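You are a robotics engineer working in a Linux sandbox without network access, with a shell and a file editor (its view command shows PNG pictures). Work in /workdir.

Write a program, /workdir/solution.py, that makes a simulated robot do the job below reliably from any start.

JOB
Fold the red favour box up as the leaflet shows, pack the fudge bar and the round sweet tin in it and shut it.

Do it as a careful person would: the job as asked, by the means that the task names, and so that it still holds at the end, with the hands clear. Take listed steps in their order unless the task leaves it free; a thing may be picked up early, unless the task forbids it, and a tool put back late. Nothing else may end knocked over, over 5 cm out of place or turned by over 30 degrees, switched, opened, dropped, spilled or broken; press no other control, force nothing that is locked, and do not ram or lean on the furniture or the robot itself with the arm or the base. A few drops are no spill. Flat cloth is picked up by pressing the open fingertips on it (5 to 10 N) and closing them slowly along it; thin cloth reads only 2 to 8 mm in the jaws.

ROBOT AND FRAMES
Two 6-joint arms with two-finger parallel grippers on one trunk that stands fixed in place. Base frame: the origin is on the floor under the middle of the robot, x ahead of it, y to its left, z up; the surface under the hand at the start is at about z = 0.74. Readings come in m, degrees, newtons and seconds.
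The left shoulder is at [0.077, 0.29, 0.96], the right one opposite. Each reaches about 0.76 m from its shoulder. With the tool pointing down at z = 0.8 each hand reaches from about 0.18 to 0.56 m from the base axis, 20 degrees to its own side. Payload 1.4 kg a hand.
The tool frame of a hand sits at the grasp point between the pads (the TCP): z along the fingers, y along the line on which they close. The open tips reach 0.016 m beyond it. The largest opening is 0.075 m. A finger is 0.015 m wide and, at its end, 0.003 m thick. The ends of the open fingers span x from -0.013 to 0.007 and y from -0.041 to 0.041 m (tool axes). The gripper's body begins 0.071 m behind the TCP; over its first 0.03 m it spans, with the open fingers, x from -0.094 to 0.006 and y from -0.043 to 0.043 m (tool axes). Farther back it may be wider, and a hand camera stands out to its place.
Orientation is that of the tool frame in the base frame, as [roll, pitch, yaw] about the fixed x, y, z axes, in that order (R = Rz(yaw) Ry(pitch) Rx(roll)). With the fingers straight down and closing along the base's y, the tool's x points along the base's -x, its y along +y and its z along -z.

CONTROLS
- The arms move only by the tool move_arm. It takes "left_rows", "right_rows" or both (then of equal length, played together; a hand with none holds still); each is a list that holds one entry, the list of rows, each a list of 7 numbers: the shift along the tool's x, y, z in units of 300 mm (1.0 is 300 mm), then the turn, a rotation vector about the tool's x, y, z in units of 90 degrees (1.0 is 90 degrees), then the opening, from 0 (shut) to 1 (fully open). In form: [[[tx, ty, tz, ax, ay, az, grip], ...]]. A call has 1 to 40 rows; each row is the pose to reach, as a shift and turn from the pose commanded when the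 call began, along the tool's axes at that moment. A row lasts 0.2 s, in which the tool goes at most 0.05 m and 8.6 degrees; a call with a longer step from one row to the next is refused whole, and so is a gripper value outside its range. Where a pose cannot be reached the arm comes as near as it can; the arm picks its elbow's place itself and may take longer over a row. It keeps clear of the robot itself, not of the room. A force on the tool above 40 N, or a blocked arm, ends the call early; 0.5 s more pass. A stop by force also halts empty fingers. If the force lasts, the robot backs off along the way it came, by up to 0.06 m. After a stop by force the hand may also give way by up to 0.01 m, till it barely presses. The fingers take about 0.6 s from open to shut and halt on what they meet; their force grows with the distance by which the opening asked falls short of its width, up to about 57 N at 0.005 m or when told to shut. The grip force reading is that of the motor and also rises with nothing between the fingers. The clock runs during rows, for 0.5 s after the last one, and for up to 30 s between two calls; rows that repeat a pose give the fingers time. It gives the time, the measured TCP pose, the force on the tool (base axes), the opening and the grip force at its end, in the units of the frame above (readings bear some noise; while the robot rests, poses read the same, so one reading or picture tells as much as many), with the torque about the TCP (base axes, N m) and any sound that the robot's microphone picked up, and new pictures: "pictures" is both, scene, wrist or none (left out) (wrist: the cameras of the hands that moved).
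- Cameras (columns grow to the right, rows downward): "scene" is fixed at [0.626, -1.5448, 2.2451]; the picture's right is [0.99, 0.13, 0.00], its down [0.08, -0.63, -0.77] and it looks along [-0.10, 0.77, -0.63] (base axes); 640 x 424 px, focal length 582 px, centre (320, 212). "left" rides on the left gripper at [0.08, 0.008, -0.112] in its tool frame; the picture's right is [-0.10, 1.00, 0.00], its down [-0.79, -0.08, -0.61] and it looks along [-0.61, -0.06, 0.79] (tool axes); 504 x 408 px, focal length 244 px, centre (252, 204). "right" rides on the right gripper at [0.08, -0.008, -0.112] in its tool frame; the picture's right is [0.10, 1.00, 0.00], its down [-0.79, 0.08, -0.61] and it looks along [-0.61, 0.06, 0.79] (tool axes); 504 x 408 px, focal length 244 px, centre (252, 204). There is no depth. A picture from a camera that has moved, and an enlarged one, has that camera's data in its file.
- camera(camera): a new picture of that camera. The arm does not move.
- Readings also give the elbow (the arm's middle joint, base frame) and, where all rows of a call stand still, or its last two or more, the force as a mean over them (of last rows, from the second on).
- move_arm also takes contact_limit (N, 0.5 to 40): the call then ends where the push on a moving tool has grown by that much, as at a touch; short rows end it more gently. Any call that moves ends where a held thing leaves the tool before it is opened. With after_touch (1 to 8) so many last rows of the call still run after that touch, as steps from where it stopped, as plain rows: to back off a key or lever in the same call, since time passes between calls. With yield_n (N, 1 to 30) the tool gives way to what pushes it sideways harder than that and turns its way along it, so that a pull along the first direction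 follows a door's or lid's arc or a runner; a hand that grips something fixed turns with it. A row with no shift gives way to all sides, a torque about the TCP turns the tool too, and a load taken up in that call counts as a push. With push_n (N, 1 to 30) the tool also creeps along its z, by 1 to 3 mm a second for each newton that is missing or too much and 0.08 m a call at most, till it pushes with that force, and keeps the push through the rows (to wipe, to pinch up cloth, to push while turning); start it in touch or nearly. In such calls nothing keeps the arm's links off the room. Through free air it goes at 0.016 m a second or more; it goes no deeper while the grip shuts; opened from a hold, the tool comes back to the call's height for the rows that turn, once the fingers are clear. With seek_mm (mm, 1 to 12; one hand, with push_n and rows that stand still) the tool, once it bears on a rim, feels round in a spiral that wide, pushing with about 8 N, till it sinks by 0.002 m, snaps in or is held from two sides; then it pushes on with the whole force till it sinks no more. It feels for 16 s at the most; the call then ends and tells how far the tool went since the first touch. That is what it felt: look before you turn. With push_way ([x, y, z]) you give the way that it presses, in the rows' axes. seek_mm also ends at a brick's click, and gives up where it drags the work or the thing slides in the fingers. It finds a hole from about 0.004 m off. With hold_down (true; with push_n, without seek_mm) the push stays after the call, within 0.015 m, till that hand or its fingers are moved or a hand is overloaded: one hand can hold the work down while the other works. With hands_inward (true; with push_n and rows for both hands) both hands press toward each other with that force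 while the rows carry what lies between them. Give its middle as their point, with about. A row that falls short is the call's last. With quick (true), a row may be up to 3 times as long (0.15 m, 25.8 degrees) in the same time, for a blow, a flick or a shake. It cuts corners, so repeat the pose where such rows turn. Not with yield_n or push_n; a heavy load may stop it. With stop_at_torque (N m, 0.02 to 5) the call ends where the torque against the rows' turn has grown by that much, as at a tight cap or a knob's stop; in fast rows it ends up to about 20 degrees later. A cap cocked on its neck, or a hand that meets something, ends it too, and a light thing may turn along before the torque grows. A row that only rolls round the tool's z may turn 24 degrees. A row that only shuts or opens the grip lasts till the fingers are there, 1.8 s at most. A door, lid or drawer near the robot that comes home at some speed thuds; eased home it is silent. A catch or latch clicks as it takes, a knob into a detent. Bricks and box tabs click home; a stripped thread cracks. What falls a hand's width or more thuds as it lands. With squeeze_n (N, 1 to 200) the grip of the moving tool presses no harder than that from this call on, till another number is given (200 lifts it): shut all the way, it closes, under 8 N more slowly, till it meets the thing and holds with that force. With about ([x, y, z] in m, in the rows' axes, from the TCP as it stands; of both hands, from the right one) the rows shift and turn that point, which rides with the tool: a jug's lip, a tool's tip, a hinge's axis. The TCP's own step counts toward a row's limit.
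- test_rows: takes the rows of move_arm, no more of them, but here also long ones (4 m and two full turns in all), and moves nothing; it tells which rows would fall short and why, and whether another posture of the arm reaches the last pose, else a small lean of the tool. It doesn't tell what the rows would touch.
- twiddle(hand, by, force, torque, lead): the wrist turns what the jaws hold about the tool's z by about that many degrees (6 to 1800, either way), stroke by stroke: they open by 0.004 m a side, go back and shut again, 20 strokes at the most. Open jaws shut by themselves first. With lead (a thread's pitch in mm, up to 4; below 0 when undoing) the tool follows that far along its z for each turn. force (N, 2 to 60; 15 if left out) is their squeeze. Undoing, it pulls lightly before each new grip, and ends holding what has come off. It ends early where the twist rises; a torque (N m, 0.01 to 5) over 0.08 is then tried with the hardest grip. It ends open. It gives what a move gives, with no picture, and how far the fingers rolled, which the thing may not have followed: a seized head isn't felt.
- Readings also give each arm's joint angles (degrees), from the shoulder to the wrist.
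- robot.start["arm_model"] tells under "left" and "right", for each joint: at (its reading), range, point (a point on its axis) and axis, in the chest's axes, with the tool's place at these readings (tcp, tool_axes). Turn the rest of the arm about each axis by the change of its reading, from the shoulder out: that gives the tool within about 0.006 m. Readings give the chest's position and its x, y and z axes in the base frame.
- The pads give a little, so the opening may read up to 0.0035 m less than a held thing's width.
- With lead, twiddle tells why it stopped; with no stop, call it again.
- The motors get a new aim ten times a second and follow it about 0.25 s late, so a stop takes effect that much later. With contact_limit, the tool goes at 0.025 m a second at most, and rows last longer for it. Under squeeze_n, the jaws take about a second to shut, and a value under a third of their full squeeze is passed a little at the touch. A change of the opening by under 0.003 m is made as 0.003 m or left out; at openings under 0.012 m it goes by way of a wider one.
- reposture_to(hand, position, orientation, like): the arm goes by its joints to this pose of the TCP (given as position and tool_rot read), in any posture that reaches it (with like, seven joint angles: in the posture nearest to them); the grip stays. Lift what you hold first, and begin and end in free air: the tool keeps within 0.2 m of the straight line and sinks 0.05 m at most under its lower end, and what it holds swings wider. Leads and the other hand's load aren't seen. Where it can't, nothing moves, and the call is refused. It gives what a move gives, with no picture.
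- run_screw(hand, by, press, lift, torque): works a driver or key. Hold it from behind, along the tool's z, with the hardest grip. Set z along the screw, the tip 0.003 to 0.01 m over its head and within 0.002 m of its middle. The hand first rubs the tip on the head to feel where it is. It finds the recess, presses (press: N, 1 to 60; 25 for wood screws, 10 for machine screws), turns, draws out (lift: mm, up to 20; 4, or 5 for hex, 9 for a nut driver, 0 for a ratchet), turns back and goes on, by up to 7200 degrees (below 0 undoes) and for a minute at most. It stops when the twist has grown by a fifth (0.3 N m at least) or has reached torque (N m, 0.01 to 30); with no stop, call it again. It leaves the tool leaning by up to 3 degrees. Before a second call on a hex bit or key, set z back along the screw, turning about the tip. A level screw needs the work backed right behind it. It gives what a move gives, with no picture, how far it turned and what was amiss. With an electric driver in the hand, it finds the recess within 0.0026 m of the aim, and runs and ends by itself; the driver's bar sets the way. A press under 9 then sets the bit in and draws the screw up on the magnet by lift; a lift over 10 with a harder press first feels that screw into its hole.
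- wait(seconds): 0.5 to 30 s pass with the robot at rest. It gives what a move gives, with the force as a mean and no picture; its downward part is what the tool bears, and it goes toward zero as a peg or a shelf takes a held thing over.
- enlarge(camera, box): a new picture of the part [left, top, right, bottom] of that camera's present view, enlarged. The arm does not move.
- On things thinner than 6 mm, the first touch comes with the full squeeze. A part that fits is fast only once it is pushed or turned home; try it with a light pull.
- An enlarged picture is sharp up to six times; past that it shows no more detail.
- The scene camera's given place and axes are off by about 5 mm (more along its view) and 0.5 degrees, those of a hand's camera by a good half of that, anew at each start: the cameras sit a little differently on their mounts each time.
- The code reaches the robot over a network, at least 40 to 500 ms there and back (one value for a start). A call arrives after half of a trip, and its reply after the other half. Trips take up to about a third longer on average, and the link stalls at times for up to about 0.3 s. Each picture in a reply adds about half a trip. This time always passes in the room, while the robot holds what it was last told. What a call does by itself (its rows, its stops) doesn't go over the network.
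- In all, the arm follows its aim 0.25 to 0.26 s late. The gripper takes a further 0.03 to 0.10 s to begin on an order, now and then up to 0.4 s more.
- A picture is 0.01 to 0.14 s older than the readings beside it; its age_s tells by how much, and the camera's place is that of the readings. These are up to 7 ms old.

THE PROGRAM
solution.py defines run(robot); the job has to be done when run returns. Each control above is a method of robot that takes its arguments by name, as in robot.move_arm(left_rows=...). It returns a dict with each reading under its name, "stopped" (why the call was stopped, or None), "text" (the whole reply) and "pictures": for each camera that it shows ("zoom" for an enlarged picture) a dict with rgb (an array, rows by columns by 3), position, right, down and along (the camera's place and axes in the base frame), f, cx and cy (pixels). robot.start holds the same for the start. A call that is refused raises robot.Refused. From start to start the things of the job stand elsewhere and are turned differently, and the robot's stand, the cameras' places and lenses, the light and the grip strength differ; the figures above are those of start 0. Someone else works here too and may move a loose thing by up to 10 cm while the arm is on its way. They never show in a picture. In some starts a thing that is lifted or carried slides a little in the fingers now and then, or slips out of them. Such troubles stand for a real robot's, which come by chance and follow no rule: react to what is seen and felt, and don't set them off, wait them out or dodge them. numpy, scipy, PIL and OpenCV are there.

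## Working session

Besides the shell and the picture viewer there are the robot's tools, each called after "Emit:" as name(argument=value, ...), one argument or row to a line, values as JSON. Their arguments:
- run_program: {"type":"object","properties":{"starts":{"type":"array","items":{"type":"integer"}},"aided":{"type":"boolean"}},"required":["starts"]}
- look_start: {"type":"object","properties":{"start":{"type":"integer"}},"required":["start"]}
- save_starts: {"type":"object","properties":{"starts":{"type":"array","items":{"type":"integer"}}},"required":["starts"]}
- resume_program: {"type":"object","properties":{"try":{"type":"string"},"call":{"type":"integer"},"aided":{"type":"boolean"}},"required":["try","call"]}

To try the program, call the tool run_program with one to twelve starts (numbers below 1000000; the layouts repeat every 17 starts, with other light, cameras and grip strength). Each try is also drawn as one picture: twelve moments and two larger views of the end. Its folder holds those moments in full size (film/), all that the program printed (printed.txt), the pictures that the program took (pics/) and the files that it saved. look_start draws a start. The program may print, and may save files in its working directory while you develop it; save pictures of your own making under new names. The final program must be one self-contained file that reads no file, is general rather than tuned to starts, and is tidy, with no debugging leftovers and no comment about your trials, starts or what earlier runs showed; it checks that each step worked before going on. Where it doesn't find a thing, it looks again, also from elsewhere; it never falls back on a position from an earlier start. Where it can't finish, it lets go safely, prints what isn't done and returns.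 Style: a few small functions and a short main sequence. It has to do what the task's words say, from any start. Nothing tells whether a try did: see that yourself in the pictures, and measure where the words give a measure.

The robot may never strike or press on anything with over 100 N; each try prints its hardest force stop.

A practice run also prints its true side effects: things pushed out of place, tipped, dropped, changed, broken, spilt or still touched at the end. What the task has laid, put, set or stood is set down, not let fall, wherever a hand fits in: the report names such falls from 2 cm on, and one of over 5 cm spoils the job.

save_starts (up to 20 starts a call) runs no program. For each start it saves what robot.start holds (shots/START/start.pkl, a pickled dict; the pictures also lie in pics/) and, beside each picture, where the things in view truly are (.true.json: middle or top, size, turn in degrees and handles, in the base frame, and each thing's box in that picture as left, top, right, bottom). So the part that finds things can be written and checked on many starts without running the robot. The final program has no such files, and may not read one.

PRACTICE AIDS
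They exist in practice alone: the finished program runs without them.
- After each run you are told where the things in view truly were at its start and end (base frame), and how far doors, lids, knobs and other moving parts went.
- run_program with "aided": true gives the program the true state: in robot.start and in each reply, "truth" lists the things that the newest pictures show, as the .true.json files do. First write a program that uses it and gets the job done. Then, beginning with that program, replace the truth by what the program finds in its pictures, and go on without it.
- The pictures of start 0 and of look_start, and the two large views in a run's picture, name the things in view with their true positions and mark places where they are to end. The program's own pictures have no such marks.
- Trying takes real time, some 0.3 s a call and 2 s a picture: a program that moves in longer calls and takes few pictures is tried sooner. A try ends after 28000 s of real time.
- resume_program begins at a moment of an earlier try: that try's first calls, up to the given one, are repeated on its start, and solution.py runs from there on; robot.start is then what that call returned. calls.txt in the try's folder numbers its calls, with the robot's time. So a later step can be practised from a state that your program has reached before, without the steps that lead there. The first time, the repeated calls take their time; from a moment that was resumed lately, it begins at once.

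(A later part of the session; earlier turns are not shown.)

```bash
cd /workdir/dev; ./brief 076
```

```text
== start17: sur45 front158 back205 ears251 sr304 sl346 wl372 wr416 tuck426 get426 toD444 p1472 p2499 shut529 end533 
== start18: sur45 front124 back178 ears225 sr294 sl335 wl362 wr398 tuck408 [fudge bar has moved] get448 toD465 p1492 p2538 shut568 end572 
== start19: sur46 front155 back210 ears257 sr310 sl351 wl378 wr414 tuck424 get452 toD470 [sweet tin has moved] 3x[fudge bar is not to be seen] ! FAILED: the fudge bar is not to be seen 
== start21: sur45 front137 back184 ears232 sr291 sl331 wl357 wr393 tuck403 get403 toD421 p1449 2x[sweet tin is not to be seen] p2526 shut556 end560 
== start23: sur45 front115 127 3 (right): at 40 N  [right was stopped on its way] back181 ears228 sr281 [there is no free way for the left] sl340 wl367 wr403 tuck413 get413 toD431 [fudge bar is not in the] p1485 p2511 shut541 end545 
== start24: sur45 front140 back195 ears243 sr303 sl344 wl370 wr414 tuck424 get424 toD442 p1470 487 heard: thud [fudge bar is not in the] p2521 ! FAILED: the lid is not folded far enough 
== start25: sur45 front120 back176 ears224 sr278 sl320 wl346 wr382 tuck392 get392 toD410 p1438 p2464 shut494 end498 
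== start26: sur45 front112 back158 ears205 sr259 286 31 (left): at 40 N  [left was stopped on its way] 309 16 (left): at 47 N  [left was stopped on its way] 332 21 (left): at 56 N  [left was stopped on its way] 363 19 (left): at 48 N  [left was stopped on its way] 394 17 (left): at 45 N  ! FAILED: the left was stopped on its way 
== start27: sur46 56 13 (left): at 40 N  [left was stopped on its way] front148 back211 ears260 sr313 sl354 wl381 wr417 tuck427 get427 toD445 [fudge bar is not to be seen] p1512 4x[fudge bar is not to be seen] ! FAILED: the fudge bar is not to be seen 
== start29: sur45 front124 back170 ears216 sr276 sl318 wl344 wr388 tuck398 get398 toD416 p1443 p2470 shut502 end506 
== start32: sur45 front115 back161 ears207 sr260 sl301 wl327 wr363 tuck373 get373 toD391 p1419 p2445 shut475 end479 
== start37: sur45 front112 back166 ears221 ! 271 look confirm 0.62** LOST d -1 1 0 [box is not to be seen] sr307 sl348 wl374 wr410 tuck420 get420 toD438 p1467 p2494 shut524 end528 
```

```bash
cd /workdir/dev; ls; wc -l src/*; cat ed.py | head -60; cat brief; cat logs
```

```text
base.py
brief
bw.py
dbg.py
ed.py
exp.py
ge.py
go.py
gs.py
harness.py
kin.py
last.sh
lay.py
ld.py
logs
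mv.py
old
ov.py
pc.py
pl.py
plr.py
py
rect.py
rm.py
rm2.py
rooms.pkl
sc.py
sim.py
src
t.py
t2.py
tr.py
tun.py
two
util.py
v1.py
vt.py
way.py
  240 src/a_geom.py
  281 src/b_vision.py
  312 src/c_motion.py
  147 src/d_room.py
  198 src/e_rig.py
  236 src/f_handling.py
  347 src/g_folding.py
  166 src/h_main.py
 1927 total
"""edit helpers: fn(file,text) replaces/adds top-level defs or methods by name; sub(file,a,b)"""
import re,glob
def path(f): return glob.glob(f'/workdir/dev/src/{f}_*.py')[0] if len(f)==1 else '/workdir/dev/'+f
def sub(f,a,b):
    s=open(path(f)).read();assert s.count(a)==1,(s.count(a),a);open(path(f),'w').write(s.replace(a,b))
def span(s,name,ind):
    m=re.search(rf'^{ind}(def|class) {name}\b',s,re.M);assert m,name
    e=re.compile(rf'\n+(?=^ {{0,{len(ind)}}}[^\s]|\Z)',re.M).search(s,m.end());return m.start(),e.start()
def fn(f,text,name=None):
    text=text.strip('\n');ind,_,nm=re.match(r'( *)(def|class) (\w+)',text).groups();s=open(path(f)).read();i,j=span(s,name or nm,ind);open(path(f),'w').write(s[:i]+text+s[j:])
def rm(f,name,ind=''):
    s=open(path(f)).read();i,j=span(s,name,ind);open(path(f),'w').write(s[:i]+s[j:].lstrip('\n'))
def show(f,*names):
    s=open(path(f)).read()
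    for n in names:
        ind=re.search(rf'^( *)(def|class) {n}\b',s,re.M)[1];i,j=span(s,n,ind);print(s[i:j])
#!/bin/bash
# brief RUN : one compact line per start
for d in /workdir/runs/$1*; do echo -n "== ${d##*_}: "; grep -E "^(MARK|Trying|!NOTE.*(N|blocked|thud)|! <|! .*LOST|Traceback|.*Error)" $d/log.txt | grep -v -E "heard: click|left the tool" | sed -E 's/^MARK (\w+) ([0-9]+).*/\1\2/; s/Trying again: (the )?(.*)\./[\2]/; s/!NOTE //; s/stopped in row//; s/<run_path>.Failed/FAILED/; s/ hand//; s/ +/ /g' | cut -c1-60 | uniq -c | sed -E 's/^ +1 //; s/^ +([0-9]+) /\1x/' | tr '\n' ' '; echo; done
#!/bin/bash
# logs RUN : notable lines of each start's log
for d in /workdir/runs/$1*; do echo "== ${d##*/}"; grep -B${B:-0} -v -E "^[${X:-.+}] " $d/log.txt | grep -v -E "^--|so far" | cut -c1-${W:-150}; done
```

```bash
cd /workdir/dev; cat src/d_room.py; cat src/h_main.py
```

```text
# ---------------------------------------------------------------- seeing the table and the goods

SIZES = {"board": mm(140, 220, 9), "fudge bar": mm(90, 44, 19), "sweet tin": mm(54, 54, 20)}
GOODS = ("fudge bar", "sweet tin")
SQUEEZE = {"fudge bar": 5, "sweet tin": 12}
SIDE_SHADE = {"board": 1, "fudge bar": 0.5, "sweet tin": -0.7}
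LEAST_FIT = {"board": 0.3, "fudge bar": 0.92, "sweet tin": 2}
CORNERS = np.array([(1, 1), (-1, 1), (-1, -1), (1, -1)]) / 2
LABEL = 0.46 * np.array([(cos(angle), sin(angle)) for angle in range(0, 360, 10)])


def level_grid(centre, reach, cell):
    steps = np.arange(-reach, reach, cell)
    return centre + np.stack(np.meshgrid(steps, steps, [0], indexing="ij"), -1)[:, :, 0]


TRUNK = np.array([[(-0.2, -0.49, 0.79), (0.165, 0.49, 0.865)], [(-0.2, -0.38, 0.865), (0.11, 0.38, 0.94)]])
CELL = 0.005
PLAN = level_grid((0.55, 0, TABLE), 0.85, CELL)


def cell_of(points):
    return tuple(np.moveaxis(((points - PLAN[0, 0]) / CELL + 0.5).clip(0, len(PLAN) - 1).astype(int), -1, 0)[:2])


def rectify(view, eye, image, grid):
    """The image's values at these points of the room; NaN where the view does not show them."""
    points = apply(inv(eye), grid)
    values = sample(image, view.project(points))
    values[~view.shows(points)] = np.nan
    return values


def log_colours(view, blur):
    return np.log(cv2.GaussianBlur(np.float32(view.rgb), (0, 0), blur) + 20)


def slopes(image):
    """An image's gradients, with all clear edges about equally strong."""
    slope = np.nan_to_num(np.gradient(image))
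    return slope / (norm(slope, axis=0) + 0.02)


def bright_rims(image):
    """A map that is positive on the bright side of edges and negative on their dark side."""
    return -sum(np.gradient(slope, axis=axis) for axis, slope in enumerate(slopes(image)))


def best_outline(name, rims, grid, sides=(0, 0), on_top=0, on_sides=0):
    """How well a thing fits at best a map of bright rims and maps of how its top and sides look, and its top's pose there."""
    cell, fits = grid[1, 0, 0] - grid[0, 0, 0], []
    half = int(SIZES[name].max() / cell) + 5

    def filled(corners):
        outline = cv2.convexHull(np.int32(16 * (corners[:, ::-1] / cell + half)))
        return cv2.fillConvexPoly(np.zeros((2 * half + 1,) * 2), outline, 1, shift=4)

    for yaw in range(0, 180, 180 if name == "sweet tin" else 2):
        corners = (LABEL if name == "sweet tin" else CORNERS) * SIZES[name][:2] @ spin(Z, -yaw)[:2, :2]
        top = filled(corners)
        side = filled(np.r_[corners, corners + sides]) - top
        terms = [(rims, (top + SIDE_SHADE[name] * side) / cv2.arcLength(np.float32(corners / cell), True)),
                 (on_top, top / top.sum()), (on_sides, side / (side.sum() + 1))]
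        score = sum(cv2.filter2D(0 * rims + image, -1, kernel) for image, kernel in terms)
        fits.append((score.max(), pose(grid.reshape(-1, 3)[score.argmax()], yaw * Z)))
    return max(fits, key=lambda fit: fit[0])


def depth_in(cells):
    """How far each cell of the plan lies inside these; less than zero outside them."""
    return CELL * (ndimage.distance_transform_edt(cells) - ndimage.distance_transform_edt(~cells))


class Room:
    """A plan of the table: where it is bare, where something pale stands on it or by it, and where the loose things lie."""

    def __init__(self):
        self.votes, self.things = np.zeros((5, *PLAN.shape[:2]), np.float32), {}
        self.to_edge = self.to_tall = np.ones(PLAN.shape[:2])
        self.lean = 0 * PLAN

    def add(self, view, eye, box):
        """Count what a picture shows at each cell. The bare table is the smooth region round the flat blank."""
        rgb = log_colours(view, 1.5)
        smooth = (norm(np.gradient(rgb, axis=(0, 1)), axis=0).max(2) < 0.012) & ~view.red & np.isinf(view.cover)
        regions = ndimage.label(ndimage.binary_opening(smooth, iterations=2))[0]
        round_blank = apply(inv(eye) @ box, 1.1 * np.concatenate([points[cut] for points, _, cut in RIMS.values()]))
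        counts = np.bincount(regions[view.index(view.project(round_blank))], minlength=regions.max() + 1)
        bare = (counts[regions] > 8) & (regions > 0)
        if bare.any():
            tint = rgb - np.median(rgb[bare], 0)
            pale = (np.ptp(tint, axis=2) < 0.25) & (tint.mean(2) > -0.3)
            maps = np.ones_like(bare), ndimage.binary_dilation(bare, iterations=4), pale, view.red
            votes, weight = np.nan_to_num([rectify(view, eye, image, PLAN) for image in maps]), 0.1 if view.camera == "scene" else 1
            self.votes[:4] += np.maximum(weight, 0.3 * votes[1]) * votes
            self.votes[4] += weight * bright_rims(rectify(view, eye, rgb[..., 1] - rgb[..., 2], PLAN + SIZES["board"] * Z))

    def survey(self, panels):
        """Draw the plan. Of the tall things, the leaflet has red on it and leans back; a wall goes on beside the robot."""
        seen, bare, pale, red, rims = self.votes
        blank = np.min([beside(name, apply(inv(T), PLAN)) for name, T in panels.items()], 0) < 0.015
        bare = blank | ndimage.binary_closing(blank | (bare > 0.3 * seen), iterations=3)
        score, self.things["board"] = best_outline("board", rims / (seen + 1), PLAN + SIZES["board"] * Z)
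        if score < 0.25:
            raise Failed("the board with the goods is not to be seen")
        board = self.gap_to("board", PLAN) < 0.03
        covered = ndimage.binary_opening(~bare & ~board & (pale > 0.5 * seen) & (PLAN[..., 0] > 0.28))
        patches = ndimage.label(covered & (depth_in(depth_in(covered) > 0.025) > -0.08))[0]
        tall = (patches > 0) & (np.bincount(patches.ravel())[patches] * CELL**2 > 0.012)
        leaflet = depth_in(bare | board | (red <= 0.15 * seen)) < depth_in(~tall).clip(0) + 0.13
        wall = (tall & ~leaflet & (abs(PLAN[..., 1]) > 0.38))[cell_of(np.maximum(PLAN, (0.42, -1, 0)))]
        self.to_edge, self.to_tall = depth_in(bare | board), depth_in(~tall & ~wall)
        nearest = sorted(PLAN[leaflet & tall] - panels["floor"][:3, 3], key=norm)[:150]
        self.lean = 0.48 * leaflet[..., None] * unit(sum(nearest, 0 * X))

    def gap_to(self, name, points):
        outside = abs(apply(inv(self.things[name]), points) + SIZES[name] * Z / 2) - SIZES[name] / 2
        return norm(outside.clip(0), axis=-1) + outside[..., :2].max(-1).clip(max=0) * (outside[..., 2] < 0)

    def locate(self, name, view, eye, centre, reach):
        """Find a thing within reach of this place, on the board or beside it."""
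        grid, camera = level_grid(centre, reach, 0.0015), eye[:3, 3]
        sides = SIZES[name][2] * (camera - centre)[:2] / (camera[2] - TABLE)
        colours = rectify(view, eye, log_colours(view, 0.8), grid)
        card = ndimage.maximum_filter(ndimage.minimum_filter(view.red, 15), 23)
        colours[(self.to_edge[cell_of(grid)] < -0.02) | (rectify(view, eye, card, grid) > 0)] = np.nan
        for other in self.things.keys() - {name, "board"}:
            colours[self.gap_to(other, grid) < 0.005] = np.nan
        red, green, blue = np.moveaxis(colours, 2, 0)
        white, printed = ndimage.maximum_filter(np.nan_to_num(green), 30), norm(slopes(red), axis=0)
        shade, *looks = {"board": (green - blue,), "fudge bar": (blue, printed - 2 * (blue < white - 0.5)),
                         "sweet tin": (blue, printed, red < white - 1)}[name]
        score, top = best_outline(name, bright_rims(shade), grid, sides, *looks)
        if score < LEAST_FIT[name]:
            raise Failed(f"the {name} is not to be seen")
        on_board = name != "board" and self.gap_to("board", np.r_[top[:2, 3], TABLE + 0.001]) < 0
        level = TABLE + on_board * SIZES["board"][2] + SIZES[name][2]
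        top[:3, 3] += (top[:3, 3] - camera) * (level - top[2, 3]) / (top[2, 3] - camera[2])
        self.things[name] = top

    def gap(self, points, leeway=0):
        """How far these points are from the robot's trunk and, with this leeway, from what is on the table."""
        return np.min([self.to_tall[cell_of(points - self.lean[cell_of(points)] * (points[..., 2:] - TABLE))] + leeway,
                       *(self.gap_to(name, points) + leeway for name in self.things),
                       *(norm(points - points.clip(*block), axis=-1) for block in TRUNK)], 0)



# ---------------------------------------------------------------- packing

def seen_in_box(arm, name):
    """Look down into the box for a pale patch that the other thing does not account for, and note how it lies."""
    rig, (other,) = arm.rig, set(GOODS) - {name}
    watch(arm, apply(rig.box, mm(0, -60, 270)), apply(rig.box, 0.06 * Y), point=rig.tracker.mounts[arm.hand][:3, 3])
    view = rig.view(arm.hand)
    grid = apply(rig.box, level_grid((rig.room.things[name][2, 3] - TABLE) * Z, 0.08, 0.002) * (1, 0.7, 1))
    pale = rectify(view, rig.tracker.camera(view, rig.tracker.state), ~view.red, grid) > 0.5
    pale = ndimage.median_filter(pale, 7) & (rig.room.gap_to(other, grid) > 0.012)
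    if pale.mean() < 0.04:
        return False
    along = np.linalg.eigh(np.cov(grid[pale].T))[1][:, -1]
    rig.room.things[name] = pose(grid[pale].mean(0), bearing(along[1], along[0]) * Z)
    return True


def reach_to(arm, places):
    return norm((places - FOOT[arm.hand])[..., :2], axis=-1)


def places_in_box(rig, name):
    """Poses that a thing may have in the box: beside the other thing or, if that lies in the way, on it."""
    other, = set(GOODS) - {name}
    place = rig.box @ pose((-0.036 * np.sign((inv(rig.box) @ rig.room.things[other])[0, 3]), 0.002, CARD / 2))
    height = SIZES[name][2] + SIZES[other][2] * (rig.room.gap_to(other, place[:3, 3]) < 0.027)
    return place @ pose(height * Z) @ spin(Z, (78, 90, 102, 258, 270, 282) if name == "fudge bar" else range(0, 360, 30))


def places_at_hand(arm):
    """Poses for the load on the nearest bare spot of the table that is in easy reach and clear of the box's last place."""
    room, spots = arm.rig.room, PLAN[::2, ::2].reshape(-1, 3)
    free = np.min([room.gap(spots), room.to_edge[cell_of(spots)], 0.66 - reach_to(arm, spots), spots[:, 0] - 0.2,
                   norm((spots - np.mean(SHUT_ZONE[:2], 0))[:, :2], axis=1) - 0.13], 0)
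    spot = spots[(norm(spots - arm.tool[:3, 3], axis=1) - 10 * free.clip(max=0.08)).argmin()]
    return pose(spot + SIZES[arm.load] * Z) @ spin(Z, range(0, 360, 15))


def lowering(poses, height, jaws):
    return [Step(pose(above * Z) @ poses, jaws, holding=True) for above in (height, 0)]


def plan_grip(arm, name):
    """Steps to hover over a thing and to get round it: in a grip that also does in the box, or else in any."""
    rig, (length, width, height) = arm.rig, SIZES[name]
    grips = tips_at((0.005 - height) * Z, closing_along(Y)[closing_along(Y)[:, 2, 2] < -cos(52)])
    puts = lowering(places_in_box(rig, name)[:, None] @ grips, 0.085, width + 0.014)
    costs = sum(arm.strain(step)[1].sum(0) for step in puts).reshape(-1, len(grips)).min(0)
    picks = rig.room.things[name] @ spin(Z, range(0, 180, 180 if length > width else 10))
    ends = pose(np.outer((-0.5, 0, 0.5), (length - width) * X) + 0.003 * Z)[:, None]
    choices = [grips[costs < costs.min() + 10], *((ends @ spin(Z, (-skew, skew))).reshape(-1, 1, 4, 4) @ grips for skew in (1, 20, 38, 43))]
    for choice in choices:
        with suppress(Failed):
            arm.makeshift = choice is not choices[0]
            return arm.plan(*lowering(picks[:, None] @ choice.reshape(-1, 4, 4), 0.055, JAWS), limit=110)
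    raise Failed(f"the {name} cannot be gripped where it lies")


def pick_up(arm, name):
    """Take a thing in a light grip and lift it."""
    rig = arm.rig
    above, grip = plan_grip(arm, name)
    planned = rig.room.things[name]
    arm.travel(above)
    rig.sight(name, planned[:3, 3], 0.06)
    moved = inv(planned) @ rig.room.things[name]
    if norm(moved[:3, 3]) > 0.02 or abs(moved[0, 1]) > sin(10):
        raise Failed(f"the {name} has moved")
    grip = planned @ pose(moved[:3, 3], ((turn_of(moved)[2] + 90) % 180 - 90) * Z) @ inv(planned) @ grip.pose
    for height in (0.025, 0):
        arm.move(Step(pose(height * Z) @ grip, JAWS))
        arm.trim()
    arm.grip_lightly(Step(grip), SQUEEZE[name])
    arm.load, arm.grasp = name, inv(pose(rig.room.things[name][:3, 3], bearing(-grip[0, 1], grip[1, 1]) * Z)) @ grip
    arm.grasp[1, 3] = 0
    arm.move(Step(pose(0.04 * Z) @ grip))


def set_down(arm, places):
    """Set the load down at one of these poses, and lift the hand off it."""
    over, down = approach(arm, *lowering(places @ arm.grasp, 0.085, 0))
    arm.move(over, Step(pose(0.015 * Z) @ down.pose))
    arm.trim()
    arm.move(Step(down.pose, 0, -2 * Z), pace=0.004)
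    arm.rig.room.things[arm.load] = down.pose @ inv(arm.grasp)
    arm.load, jaws = None, arm.width + 0.014
    arm.move(*(step._replace(jaws=jaws) for step in (down, down, over)), squeeze_n=200)


def bring_to_hand(arm, name):
    """Fetch a thing from the edge of the arm's reach, with the box out of the way."""
    if reach_to(arm, arm.rig.room.things[name][:3, 3]) > 0.645:
        if not arm.load:
            carry(arm.other, ASIDE_ZONE)
            locate(arm.rig, name)
            pick_up(arm, name)
        set_down(arm, places_at_hand(arm))


def pack(arm):
    """Put the nearer of the goods that are still outside into the box; one that lies awkwardly is first brought to hand."""
    rig = arm.rig
    name = arm.load or min(rig.unpacked, key=lambda good: reach_to(arm, rig.room.things[good][:3, 3]))
    for hand in rig.arms:
        let_go(hand)
    stand_by(arm.other)
    rig.look()
    for _ in range(4):
        if not arm.load:
            if norm((rig.room.things[name] - rig.box)[:2, 3]) < 0.17 and seen_in_box(arm, name):
                return rig.unpacked.remove(name)
            locate(rig, name)
            pick_up(arm, name)
        set_down(arm, places_at_hand(arm) if arm.makeshift else places_in_box(rig, name))
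    raise Failed(f"the {name} is not in the box")


# ---------------------------------------------------------------- the job

def clear_hands(rig):
    """Let go of the box and take the empty hands away from it."""
    for arm in sorted(rig.arms, key=lambda arm: arm.has_box):
        with suppress(Failed):
            let_go(arm)
        with suppress(Failed):
            if not arm.load:
                jaws, close = min(arm.width + 0.015, JAWS), arm.clearance(arm.joints, arm.width).min() < 0.05
                arm.move(Step(arm.tool, jaws), Step(arm.tool @ pose(-0.05 * close * Z), jaws), squeeze_n=200)
        with suppress(Failed):
            if not arm.load:
                stand_by(arm)


def attempt(rig, step, *arguments):
    """Do a step; where it fails, stand back, look at the box anew and try again."""
    for tries_left in (4, 3, 2, 1, 0):
        try:
            return step(*arguments)
        except Failed as trouble:
            if not tries_left:
                raise
            print(f"Trying again: {trouble}.")
            clear_hands(rig)
            rig.expect({crease: min(rig.angle(crease), SPRUNG_BACK.get(crease, 90)) for crease in CREASES - rig.known.keys()})
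            with suppress(Failed):
                rig.look(0.6, 0.3, 180)


def run(robot):
    rig = Rig(robot)
    left, right = rig.arms
    steps = [(survey, rig), (fold_front_wall, rig), (fold_back_wall, rig), (fold_all_ears, rig),
             (fold_side, right), (fold_side, left), (fold_wing, left), (fold_wing, right), (fold_tuck, rig),
             (bring_to_hand, right, "fudge bar"), (carry, right, SHUT_ZONE), (pack, right), (pack, right), (shut_lid, rig)]
    try:
        while steps:
            attempt(rig, *steps[0])
            del steps[0]
        print("The box is folded, packed and shut.")
    except Failed as trouble:
        print(f"Stopped, as {trouble}. Not done:", ", ".join(step.__name__.replace("_", " ") for step, *_ in steps))
        with suppress(Failed):
            if right.load:
                set_down(right, rig.room.things[right.load])
    clear_hands(rig)
```

```bash
cd /workdir/dev; cat src/e_rig.py; cat harness.py | head -150
```

```text
# ---------------------------------------------------------------- the robot as a whole

SCENE_SIZE = np.array([640, 424])
SIGHT = np.array([0, -sin(19), cos(19)])


def camera_of(picture):
    axes = Rotation.from_matrix(np.stack([picture["right"], picture["down"], picture["along"]], 1))
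    return pose(picture["position"], axes.as_rotvec(degrees=True))


def slot(crease):
    return ANGLES.start + CREASES.index(crease)


class Rig:
    """The robot with its two arms and what it knows of the box and the room."""

    def __init__(self, robot):
        self.robot, self.readings, self.clicks = robot, dict(robot.start), 0
        self.left, self.right = self.arms = Arm(self, "left"), Arm(self, "right")
        mounts = {camera: camera_of(picture) for camera, picture in robot.start["pictures"].items()}
        self.tracker = Tracker(mounts | {arm.hand: inv(arm.reading()) @ mounts[arm.hand] for arm in self.arms})
        self.known, self.bent, self.trusted = dict.fromkeys(CREASES, 0), set(), set()
        self.room, self.unpacked, self.scene_focal = Room(), list(GOODS), robot.start["pictures"]["scene"]["f"]
        self.expect_box(on_table(0.35, 0, 0))

    def call(self, control, **arguments):
        try:
            reply = getattr(self.robot, control)(**arguments)
        except self.robot.Refused as refusal:
            raise Failed(f"the robot refused a call ({refusal})") from refusal
        self.readings.update(reply)
        self.clicks += str(reply.get("heard")).count("click")
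        return reply

    @property
    def box(self):
        return on_table(*self.tracker.state[SLIDE])

    @property
    def locked(self):
        return {crease for crease, angle in self.known.items() if angle}

    def angle(self, crease):
        return self.tracker.state[slot(crease)]

    def panels(self, angles=None, moved=np.eye(4)):
        """The poses of the panels as they are, or as they would be with some creases at other angles."""
        return panel_poses(moved @ self.box, [(angles or {}).get(crease, self.angle(crease)) for crease in CREASES])

    def hinge(self, crease):
        """The crease's frame: x along it, y over the unfolded panel, z the way that it folds."""
        return self.panels()[PANELS[crease].parent] @ PANELS[crease].hinge

    def expect_box(self, T):
        self.tracker.state[SLIDE] = *T[:2, 3], turn_of(T)[2]

    def expect(self, angles):
        """Note that these creases are being bent and should come to rest near these angles."""
        for crease, angle in angles.items():
            self.known.pop(crease, None)
            self.bent |= {crease, PANELS[crease].parent} & (CREASES - self.known.keys())
            self.tracker.state[slot(crease)] = angle

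    def lock(self, creases):
        """Note that these creases are now fixed at right angles."""
        for crease in creases:
            self.known[crease] = self.tracker.state[slot(crease)] = 90
            self.bent.discard(crease)

    def view(self, camera, span=0.32):
        if camera == "scene":
            x, y, z = apply(inv(self.tracker.mounts[camera]) @ self.box, (0, 0.05, 0.06))
            corners = np.array([(x - span, y - 0.75 * span), (x + span, y + 0.75 * span)]) * self.scene_focal / z
            window = (corners + SCENE_SIZE / 2).clip(0, SCENE_SIZE)
            picture = self.call("enlarge", camera=camera, box=window.astype(int).ravel().tolist())["pictures"]["zoom"]
        else:
            picture = self.call("camera", camera=camera)["pictures"][camera]
        view = View(camera, picture, {arm.hand: (arm.joints, arm.width) for arm in self.arms})
        self.tracker.hide_robot(view)
        return view

    def sight(self, name, centre, reach):
        view = self.view("right")
        self.room.locate(name, view, self.tracker.camera(view, self.tracker.state), centre, reach)

    def guess(self, views, far, turn, creases):
        """A rough state from a search for the box this far round, for a hand camera's tilt, and for these creases' angles."""
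        state = self.tracker.search(views, self.tracker.state, SLIDE, (far, far, turn), far)
        for view in views[1:]:
            if view.camera not in self.trusted:
                state = self.tracker.search([view], state, ERRORS[view.camera].start + np.arange(9, 12), 10, 0.06)
        for crease in sorted(creases, key=slot):
            state = self.tracker.scan(views, state, crease)
        return state

    def look(self, span=0.32, far=0.14, turn=45):
        """Find the box and the angles of its creases anew, and return the views that bear them out."""
        views, tracker = [self.view(camera, span) for camera in ("scene", "left", "right")], self.tracker
        tracker.reset(SLIDE, (0.015, 0.015, 4))
        tracker.reset(TILT, (0.0004, 0.2, 0.15), (TABLE + CARD / 2, 0, 0))
        for crease in CREASES:
            tracker.reset([slot(crease)], 1.5 if crease in self.known else 5, self.known.get(crease))
        for arm in self.arms:
            tracker.reset(JITTER[arm.hand], JITTER_SPREAD * (6 if arm.has_box or norm(arm.preload) > 2 else 1), 0)
        fits, free = [], CREASES - self.known.keys() | {"lid"}
        for search in ((0.006, 2, self.bent), (0.015, 5, free), (far, turn, free)):
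            guess = self.guess(views, *search)
            fits.append(tracker.fit(views, guess))
            if fits[-1].surplus(0.7) > 10 and norm((fits[-1].state - guess)[:2]) < 0.006:
                break
        fit = max(fits, key=Fit.surplus)
        if fit.surplus() < 15:
            raise Failed("the box is not to be seen")
        self.trusted |= {view.camera for view, good in zip(views, fit.found > 0.5 * fit.due + 15) if good}
        fitting = [view for view, good in zip(views, fit.found >= 0.4 * fit.due) if good]
        tracker.state, tracker.doubt, *_ = fit if fitting == views else tracker.fit(fitting, fit.state)
        self.bent.clear()
        return fitting


def watch(arm, place, target, roll=None, point=TIP * Z):
    """Take a point of the open hand to this place, with its camera on the target and, if given, its wrist near this roll."""
    poses = pose(place) @ ATTITUDES @ pose(-point)
    misses = np.degrees(np.arccos(unit(apply(inv(poses @ arm.rig.tracker.mounts[arm.hand]), target)) @ SIGHT))
    if roll is not None:
        misses = np.maximum(misses, 0.8 * abs(joints_for(arm.hand, poses)[:, 5] - roll))
    poses, misses = poses[misses < 50], misses[misses < 50]
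    costs = arm.strain(Step(poses, JAWS))[1].sum(0) + misses**2 / 10
    arm.begin(Step(poses[costs < costs.min(initial=IMPOSSIBLE) + 12], JAWS))


def viewpoint(arm, target, side, height):
    """A place this high over the table, short of the target as seen from the arm's foot or from so far to one side."""
    back = spin(Z, side)[:3, :3] @ unit((FOOT[arm.hand] - target) * (1, 1, 0))
    return np.maximum(target + 0.13 * back, (0.27, -1, TABLE + height))


def stand_by(arm, aside=0.24):
    """Take the hand out of the other's way, to where it sees the box."""
    box = arm.rig.box
    watch(arm, (0.3, box[1, 3] - 0.04 - aside * arm.side, 0.98), apply(box, (0, 0.02, 0.04)))


def confirm(rig):
    """Look again, and return the small shift that the box turns out to have from where it was thought to be."""
    before = rig.box
    rig.look()
    if norm(apply(rig.box, PANELS["floor"].outline) - apply(before, PANELS["floor"].outline), axis=1).max() > 0.018:
        raise Failed("the box has moved")
    return rig.box @ inv(before)


def approach(arm, *steps):
    """Plan these steps, go to the first, look again, and return them all as they now lie."""
    steps = arm.plan(*steps)
    arm.travel(steps[0])
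    shift = confirm(arm.rig)
    return [step._replace(pose=shift @ step.pose) for step in steps]


def locate(rig, name):
    """Find a thing on the table with the right hand's camera: from close by, or else from higher up and other sides."""
    arm, centre = rig.right, rig.room.things.get(name, rig.room.things["board"] @ pose(SIZES[name] * Z))[:3, 3]
    for side, height, reach in ((0, 0.13, 0.1), (0, 0.22, 0.2), (70, 0.2, 0.2), (-70, 0.2, 0.3)):
        with suppress(Failed):
            watch(arm, viewpoint(arm, centre, side, height), centre + 0.04 * Z)
            return rig.sight(name, centre, reach)
    raise Failed(f"the {name} is not to be seen")


def survey(rig):
    """Find the flat box, learn each arm's errors from several views of it, and draw a plan of the table."""
    def look_round(*ranges):
        for view in rig.look(0.7, *ranges):
            if view.camera in rig.trusted:
                rig.room.add(view, rig.tracker.camera(view, rig.tracker.state), rig.box)

    rig.room = Room()
    for arm in rig.arms:
        arm.synchronise()
    look_round(0.35, 180)
    for arm in rig.arms:
        stand_by(arm)
    for arm, place, target in ((rig.left, (0.36, 0.1, 1.04), (0.5, 0.15, TABLE)), (rig.right, (0.3, -0.4, 1.02), (0.45, -0.4, TABLE))):
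        middle = apply(rig.box, 0.04 * Y)
        for roll in (-55, 0, 55):
            watch(arm, viewpoint(arm, middle, -roll, 0.14), middle, roll)
            look_round()
        watch(arm, place + rig.box[1, 3] * Y, target + rig.box[1, 3] * Y)
        look_round()
        stand_by(arm)
    rig.room.survey(rig.panels())
    for name in reversed(GOODS):
        locate(rig, name)



# ================= dev harness
import builtins,pickle,base64,zlib,traceback,time,sys,copy
from PIL import Image
np.set_printoptions(precision=1,suppress=True,linewidth=200)
_log=open('log.txt','w');DEV=dict(n=0,T={},k=0);CHEAT=0;FILM=SPLIT=()
def print(*a): builtins.print(*a,file=_log,flush=True)
def LOCAL(rig): return type(rig.robot).__name__=='Sim'
def abbr(n): return ''.join(w[0] for w in n.split())
def I(v): return ' '.join(str(int(round(x))) for x in v)
def caller(skip=('approach','begin','<genexpr>','watch','_look','_plan','_move')):
    f=sys._getframe(2)
    while f.f_code.co_name in skip: f=f.f_back
    return f.f_code.co_name
_call=Rig.call
def _logged(rig,control,**kw):
    r=_call(rig,control,**kw);DEV['n']+=1
    for x in r.get('truth',[]): DEV['T'][x['name'].replace('red favour box ','')]=dict(x,n=DEV['n'])
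    for l in r.get('text','').split('\n'):
        if l and not l.startswith(('clock','left_','right_','chest')) and not any(k in l for k in('joints allow','as was asked','its own','taken','so far')): print('!NOTE',DEV['n'],re.sub(r'; the commanded.*|\(the readings are.*|out of reach, approached as far as the arm can: row \d+|the force on the tool passed its limit','',l)[:150])
    for a in rig.arms:
        if a.hand+'_rows' in kw and re.search("short by|leant on",r['text']):
            K=a.links(a.joints);b=hull(K,a.width);g=np.min([norm(b-b.clip(*k),axis=-1) for k in TRUNK],0)-BALL_RADIUS;f=cdist(b,np.linspace(K[0,:3,3]-.03*Z,K[2,:3,3],20)).min(1)-BALL_RADIUS+(BALL_LINK<3);h=a.gaps(K,a.width,None)[1,0]
            print('!NEAR',*[f'{n} {v.min()*1000:.0f} L{BALL_LINK[v.argmin()]}({I(BALL_CENTRE[v.argmin()]*1000)})@{I(b[v.argmin()]*1000)};' for n,v in(('trunk',g),('self',f),('any',h))])
    if r.get('stopped') and LOCAL(rig): print('!STOP',r['stopped'])
    return r
Rig.call=_logged
def tbox():
    b=DEV['T']['red favour box'];return pose(b['centre'],b['yaw']*Z)
def tang(c): return DEV['T'].get(c,{}).get('now',0)
def tstr(every=False):
    if 'red favour box' not in DEV['T']: return ''
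    b=DEV['T']['red favour box'];old=DEV.setdefault('old',{});o=f"[{b['centre'][0]*1000:.0f} {b['centre'][1]*1000:.0f} {b['yaw']:.0f}"+(f" z{b['centre'][2]*1000-741.4:.0f} t{b.get('tilt')}]" if b.get('tilt') else ']')
    if not every and o==old.get('box'): o=''
    else: old['box']=o
    for c in CREASES:
        if abs(tang(c)-(0 if every else old.get(c,0)))>1.9 and not(every and 'r w' not in c[:0] and c[:4] in('left','righ') and 'wing' not in c and tang(c.split()[0]+' outer wall')>88): o+=f" {abbr(c)}:{tang(c):.0f}";old[c]=tang(c)
    return o
def estr(rig): return '('+I(rig.tracker.state[[0,1,5]]*(1000,1000,1))+') '+' '.join(f"{abbr(c)}:{rig.angle(c):.0f}" for c in CREASES if c not in rig.known)
def show(arm,tag='',pt=TIP*Z):
    rig=arm.rig;B=inv(rig.box);t=''
    if LOCAL(rig): t=' '.join(f"{a}/{abbr(b) if b in PANELS else b}={f:.0f}" for (a,b),f in rig.robot.touch.items() if f>.5 and a[0]==arm.hand[0].upper() and not(b=='front wall' and f>45));rig.robot.touch.clear()
    print('.',DEV['n'],tag,arm.hand[0],I(apply(B@arm.tool,pt)*1000),'e',I((apply(B@arm.tool,pt)-apply(B@arm.goal,pt))*1000),'F',I(B[:3,:3]@rig.readings[arm.hand+'_ft_force']),f"w{arm.width*1000:.1f}/{rig.readings[arm.hand+'_grip_force'] if not LOCAL(rig) else 0:.0f}",tstr(),t)
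def save(im,name=None):
    DEV['k']+=1;Image.fromarray(im).save(f"{name or 'z'}{DEV['k']}.png")
EYE=(.15,.55,.3)
def zoom(rig,at=(0,.03,.06),half=.2):
    if LOCAL(rig): save(rig.robot.view(apply(rig.box,np.add(at,EYE)),apply(rig.box,at),150*norm(EYE)/half))
_m=Arm.move
def _move(arm,*steps,**k):
    for part in [[s] for s in steps] if caller() in SPLIT else [steps]:
        try: _m(arm,*part,**k)
        finally:
            show(arm,caller()[-9:]+(' <'+I(-10*part[0].pose[:3,2]@arm.rig.box[:3,:3])+'|'+I(10*part[0].pose[:3,0]@arm.rig.box[:3,:3])+'>' if caller() in SPLIT else ''),part[-1].point)
            if caller() in FILM: zoom(arm.rig)
Arm.move=_move
_p=Arm.plan
def _plan(arm,*steps,**k):
    S=_p(arm,*steps,**k);c=[arm.strain(s)[1][:,0] for s in S]
    if np.max(c)>15: print('?' if np.max(c)<100 else '!','plan',caller(),arm.hand[0],*[f'{i}:'+''.join(f'{n}{v:.0f}' for n,v in zip('jch',r) if v>15) for i,r in enumerate(c) if r.max()>15])
    return S
Arm.plan=_plan
def digest(rgb): return zlib.crc32(np.ascontiguousarray(rgb[::7,::7]).tobytes())
_V=View.__init__
def _view(v,camera,picture,arms):
    _V(v,camera,picture,arms);DEV.setdefault('views',[]).append((camera,{k:digest(x) if k=='rgb' else x for k,x in picture.items()},arms))
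View.__init__=_view
def freeze(rig):
    return dict(dev=DEV,arms=[{k:v for k,v in a.__dict__.items() if k!='rig'} for a in rig.arms],tracker=rig.tracker.__dict__,room=dict(things=rig.room.things,lean=np.float16(rig.room.lean),to_edge=np.float16(rig.room.to_edge.clip(-.05,.1)),to_tall=np.float16(rig.room.to_tall.clip(-.1,.2))),
            rig={k:v for k,v in rig.__dict__.items() if k not in('robot','readings','left','right','arms','tracker','room')},readings={k:v for k,v in rig.readings.items() if k not in('pictures','truth','arm_model')})
_l=Rig.look;_f=Tracker.fit
def _fit(t,*a):
    r=_f(t,*a);DEV['fit']=r[2],r[3];DEV['nf']=DEV.get('nf',0)+1;return r
Tracker.fit=_fit
def _look(rig,*a,**k):
    st=freeze(rig);st.pop('room');st=copy.deepcopy(st);t=rig.tracker;err=views=None
    try: views=_l(rig,*a,**k)
    except Failed as e: err=e
    st.update(views=DEV.pop('views'),T=DEV['T'],after=t.state,caller=caller());pickle.dump(st,open(f"look{DEV['n']:04d}.pkl",'wb'))
    q=f"{DEV['fit'][1].sum()/max(1,DEV['fit'][0].sum()):.2f}"+'*'*(DEV.pop('nf')-1)
    if 'red favour box' not in DEV['T']: print('!' if err else '+',DEV['n'],'look',caller(),q,estr(rig))
    else:
        true=np.r_[tbox()[:2,3],turn_of(tbox())[2]];d=t.state[[0,1,5]]-true
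        if caller()=='look_round': DEV['off']=d*(1,1,0)
        d=(d-DEV['off'])*(1000,1000,1);bad=[c for c in CREASES if abs(rig.angle(c)-tang(c))>5 and DEV['T'].get(c,{}).get('n',0)>DEV['n']-3 and rig.known.get(c)!=90]
        wrong=err or bad or (abs(d)>(4,4,2)).any()
        print('!' if wrong else '+',DEV['n'],'look',caller(),q,'LOST'*bool(err),'d',I(d),*[f"{abbr(c)}:{rig.angle(c):.0f}/{tang(c):.0f}" for c in CREASES if c in bad or c in st['rig']['bent']])
        if CHEAT and wrong:
            views=views or [];t.__dict__.update(st['tracker']);t.state[[0,1,5]]=true+DEV['off'];rig.bent=set();err=None
            for c in CREASES:
                if c not in rig.known: t.state[slot(c)]=tang(c)
    for a in rig.arms:
        if norm(a.preload)<.01 and not a.has_box and norm((a.reading()-a.command)[:3,3])>.009: print('!SYNC',a.hand,I((a.reading()-a.command)[:3,3]*1000))
    if err: raise err
    return views
Rig.look=_look
def mark(rig,name):
    pickle.dump(freeze(rig),open(f'mark_{name}.pkl','wb'));print('MARK',name,DEV['n'],f"t={rig.readings['clock']:.0f}",tstr(True) or estr(rig))
    if LOCAL(rig): pickle.dump(rig.robot,open(f'sim_{name}.pkl','wb'))
def restore(robot,st):
    rig=Rig.__new__(Rig);rig.__dict__.update(st['rig']);rig.robot=robot;rig.readings=st['readings'];DEV.update(st['dev']);DEV['k']=0
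    rig.tracker=Tracker.__new__(Tracker);rig.tracker.__dict__.update(st['tracker']);rig.room=Room();rig.room.__dict__.update(st.get('room',{}))
    rig.left,rig.right=rig.arms=Arm.__new__(Arm),Arm.__new__(Arm)
    for a,d in zip(rig.arms,st['arms']): a.__dict__.update(d);a.rig=rig
    return rig
def run(robot):
    if RESUME:
        marks=pickle.loads(zlib.decompress(base64.b64decode(RESUME)))
        rig=restore(robot,min(marks,key=lambda m:sum(norm(np.subtract(m['readings'][k],robot.start[k])) for k in('left_position','right_position'))))
    else:
        rig=Rig(robot)
        for x in robot.start.get('truth',[]): DEV['T'][x['name'].replace('red favour box ','')]=x
    try: stages(rig)
    except Exception: print('!',(lambda t:t.strip().split(chr(10))[-1] if "Failed:" in t else t[-700:])(traceback.format_exc(-3)));show(rig.left);show(rig.right);zoom(rig)
_follow=Arm.follow
def _checked(arm,rows,**o):
    q=np.array([r[0] for r in rows]);m=np.minimum(q-LOWEST,HIGHEST-q).min(0)
    if m.min()<0: print('!LIMIT',arm.hand,m)
    return _follow(arm,rows,**o)
Arm.follow=_checked
_sight=Rig.sight;_survey=Room.survey
def _sighted(rig,name,centre,reach):
    x=lambda:DEV['T'].get({'sweet tin':'round sweet tin'}.get(name,name))
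    if LOCAL(rig):
        rig.call('wait',seconds=.5)
        if x(): rig.room.things[name]=pose(np.add(x()['centre'],SIZES[name]*Z/2)+DEV['off'],x()['yaw']*Z*(name=='fudge bar'))
        return
    o='MISSED'
    try:
        _sight(rig,name,centre,reach);T=rig.room.things[name];o=I(T[:3,3]*1000)
        if x(): o='d '+I((T[:3,3]-SIZES[name]*Z/2-x()['centre']-DEV['off'])*1000)+f" {(turn_of(T)[2]-x()['yaw']+90)%180-90:.0f}"*(name=='fudge bar')
    finally:
        print('!' if o=='MISSED' else '+',DEV['n'],'sight',name[:5],f"{DEV['score']:.2f}",o)
        pickle.dump(dict(freeze(rig),views=DEV.pop('views'),T=DEV['T'],after=rig.tracker.state,args=(name,centre,reach)),open(f"sight{DEV['n']:04d}.pkl",'wb'))
Rig.sight=_sighted
_best=best_outline
def best_outline(*a):
    r=_best(*a);DEV['score']=r[0]
    return r
def _surveyed(room,panels):
    if not LOCAL(sys._getframe(1).f_locals['rig']): return _survey(room,panels)
    room.__dict__.update(pickle.load(open('/workdir/dev/rooms.pkl','rb'))[START%17])
Room.survey=_surveyed
def where(rig,panel,*at):
    return I(1000*apply(inv(rig.box)@panel_poses(rig.robot.body('floor'),[tang(c) for c in CREASES])[panel],mm(*at,0)))
def ranges(arm,*steps):
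    C=np.array([arm.strain(s)[1] for s in steps]);ok=C[:,0]<IMPOSSIBLE
    print('M ok',*[f'{o.sum()}' for o in ok],'all',*[f"{I(-10*steps[1].pose[i,:3,2]@arm.rig.box[:3,:3])}|{I(10*steps[1].pose[i,:3,0]@arm.rig.box[:3,:3])}:{I(C[:,:,i].max(0))};" for i in np.flatnonzero(ok.sum(0)>=ok.sum(0).max())[::2]])
_sib=seen_in_box
def seen_in_box(arm,name):
```

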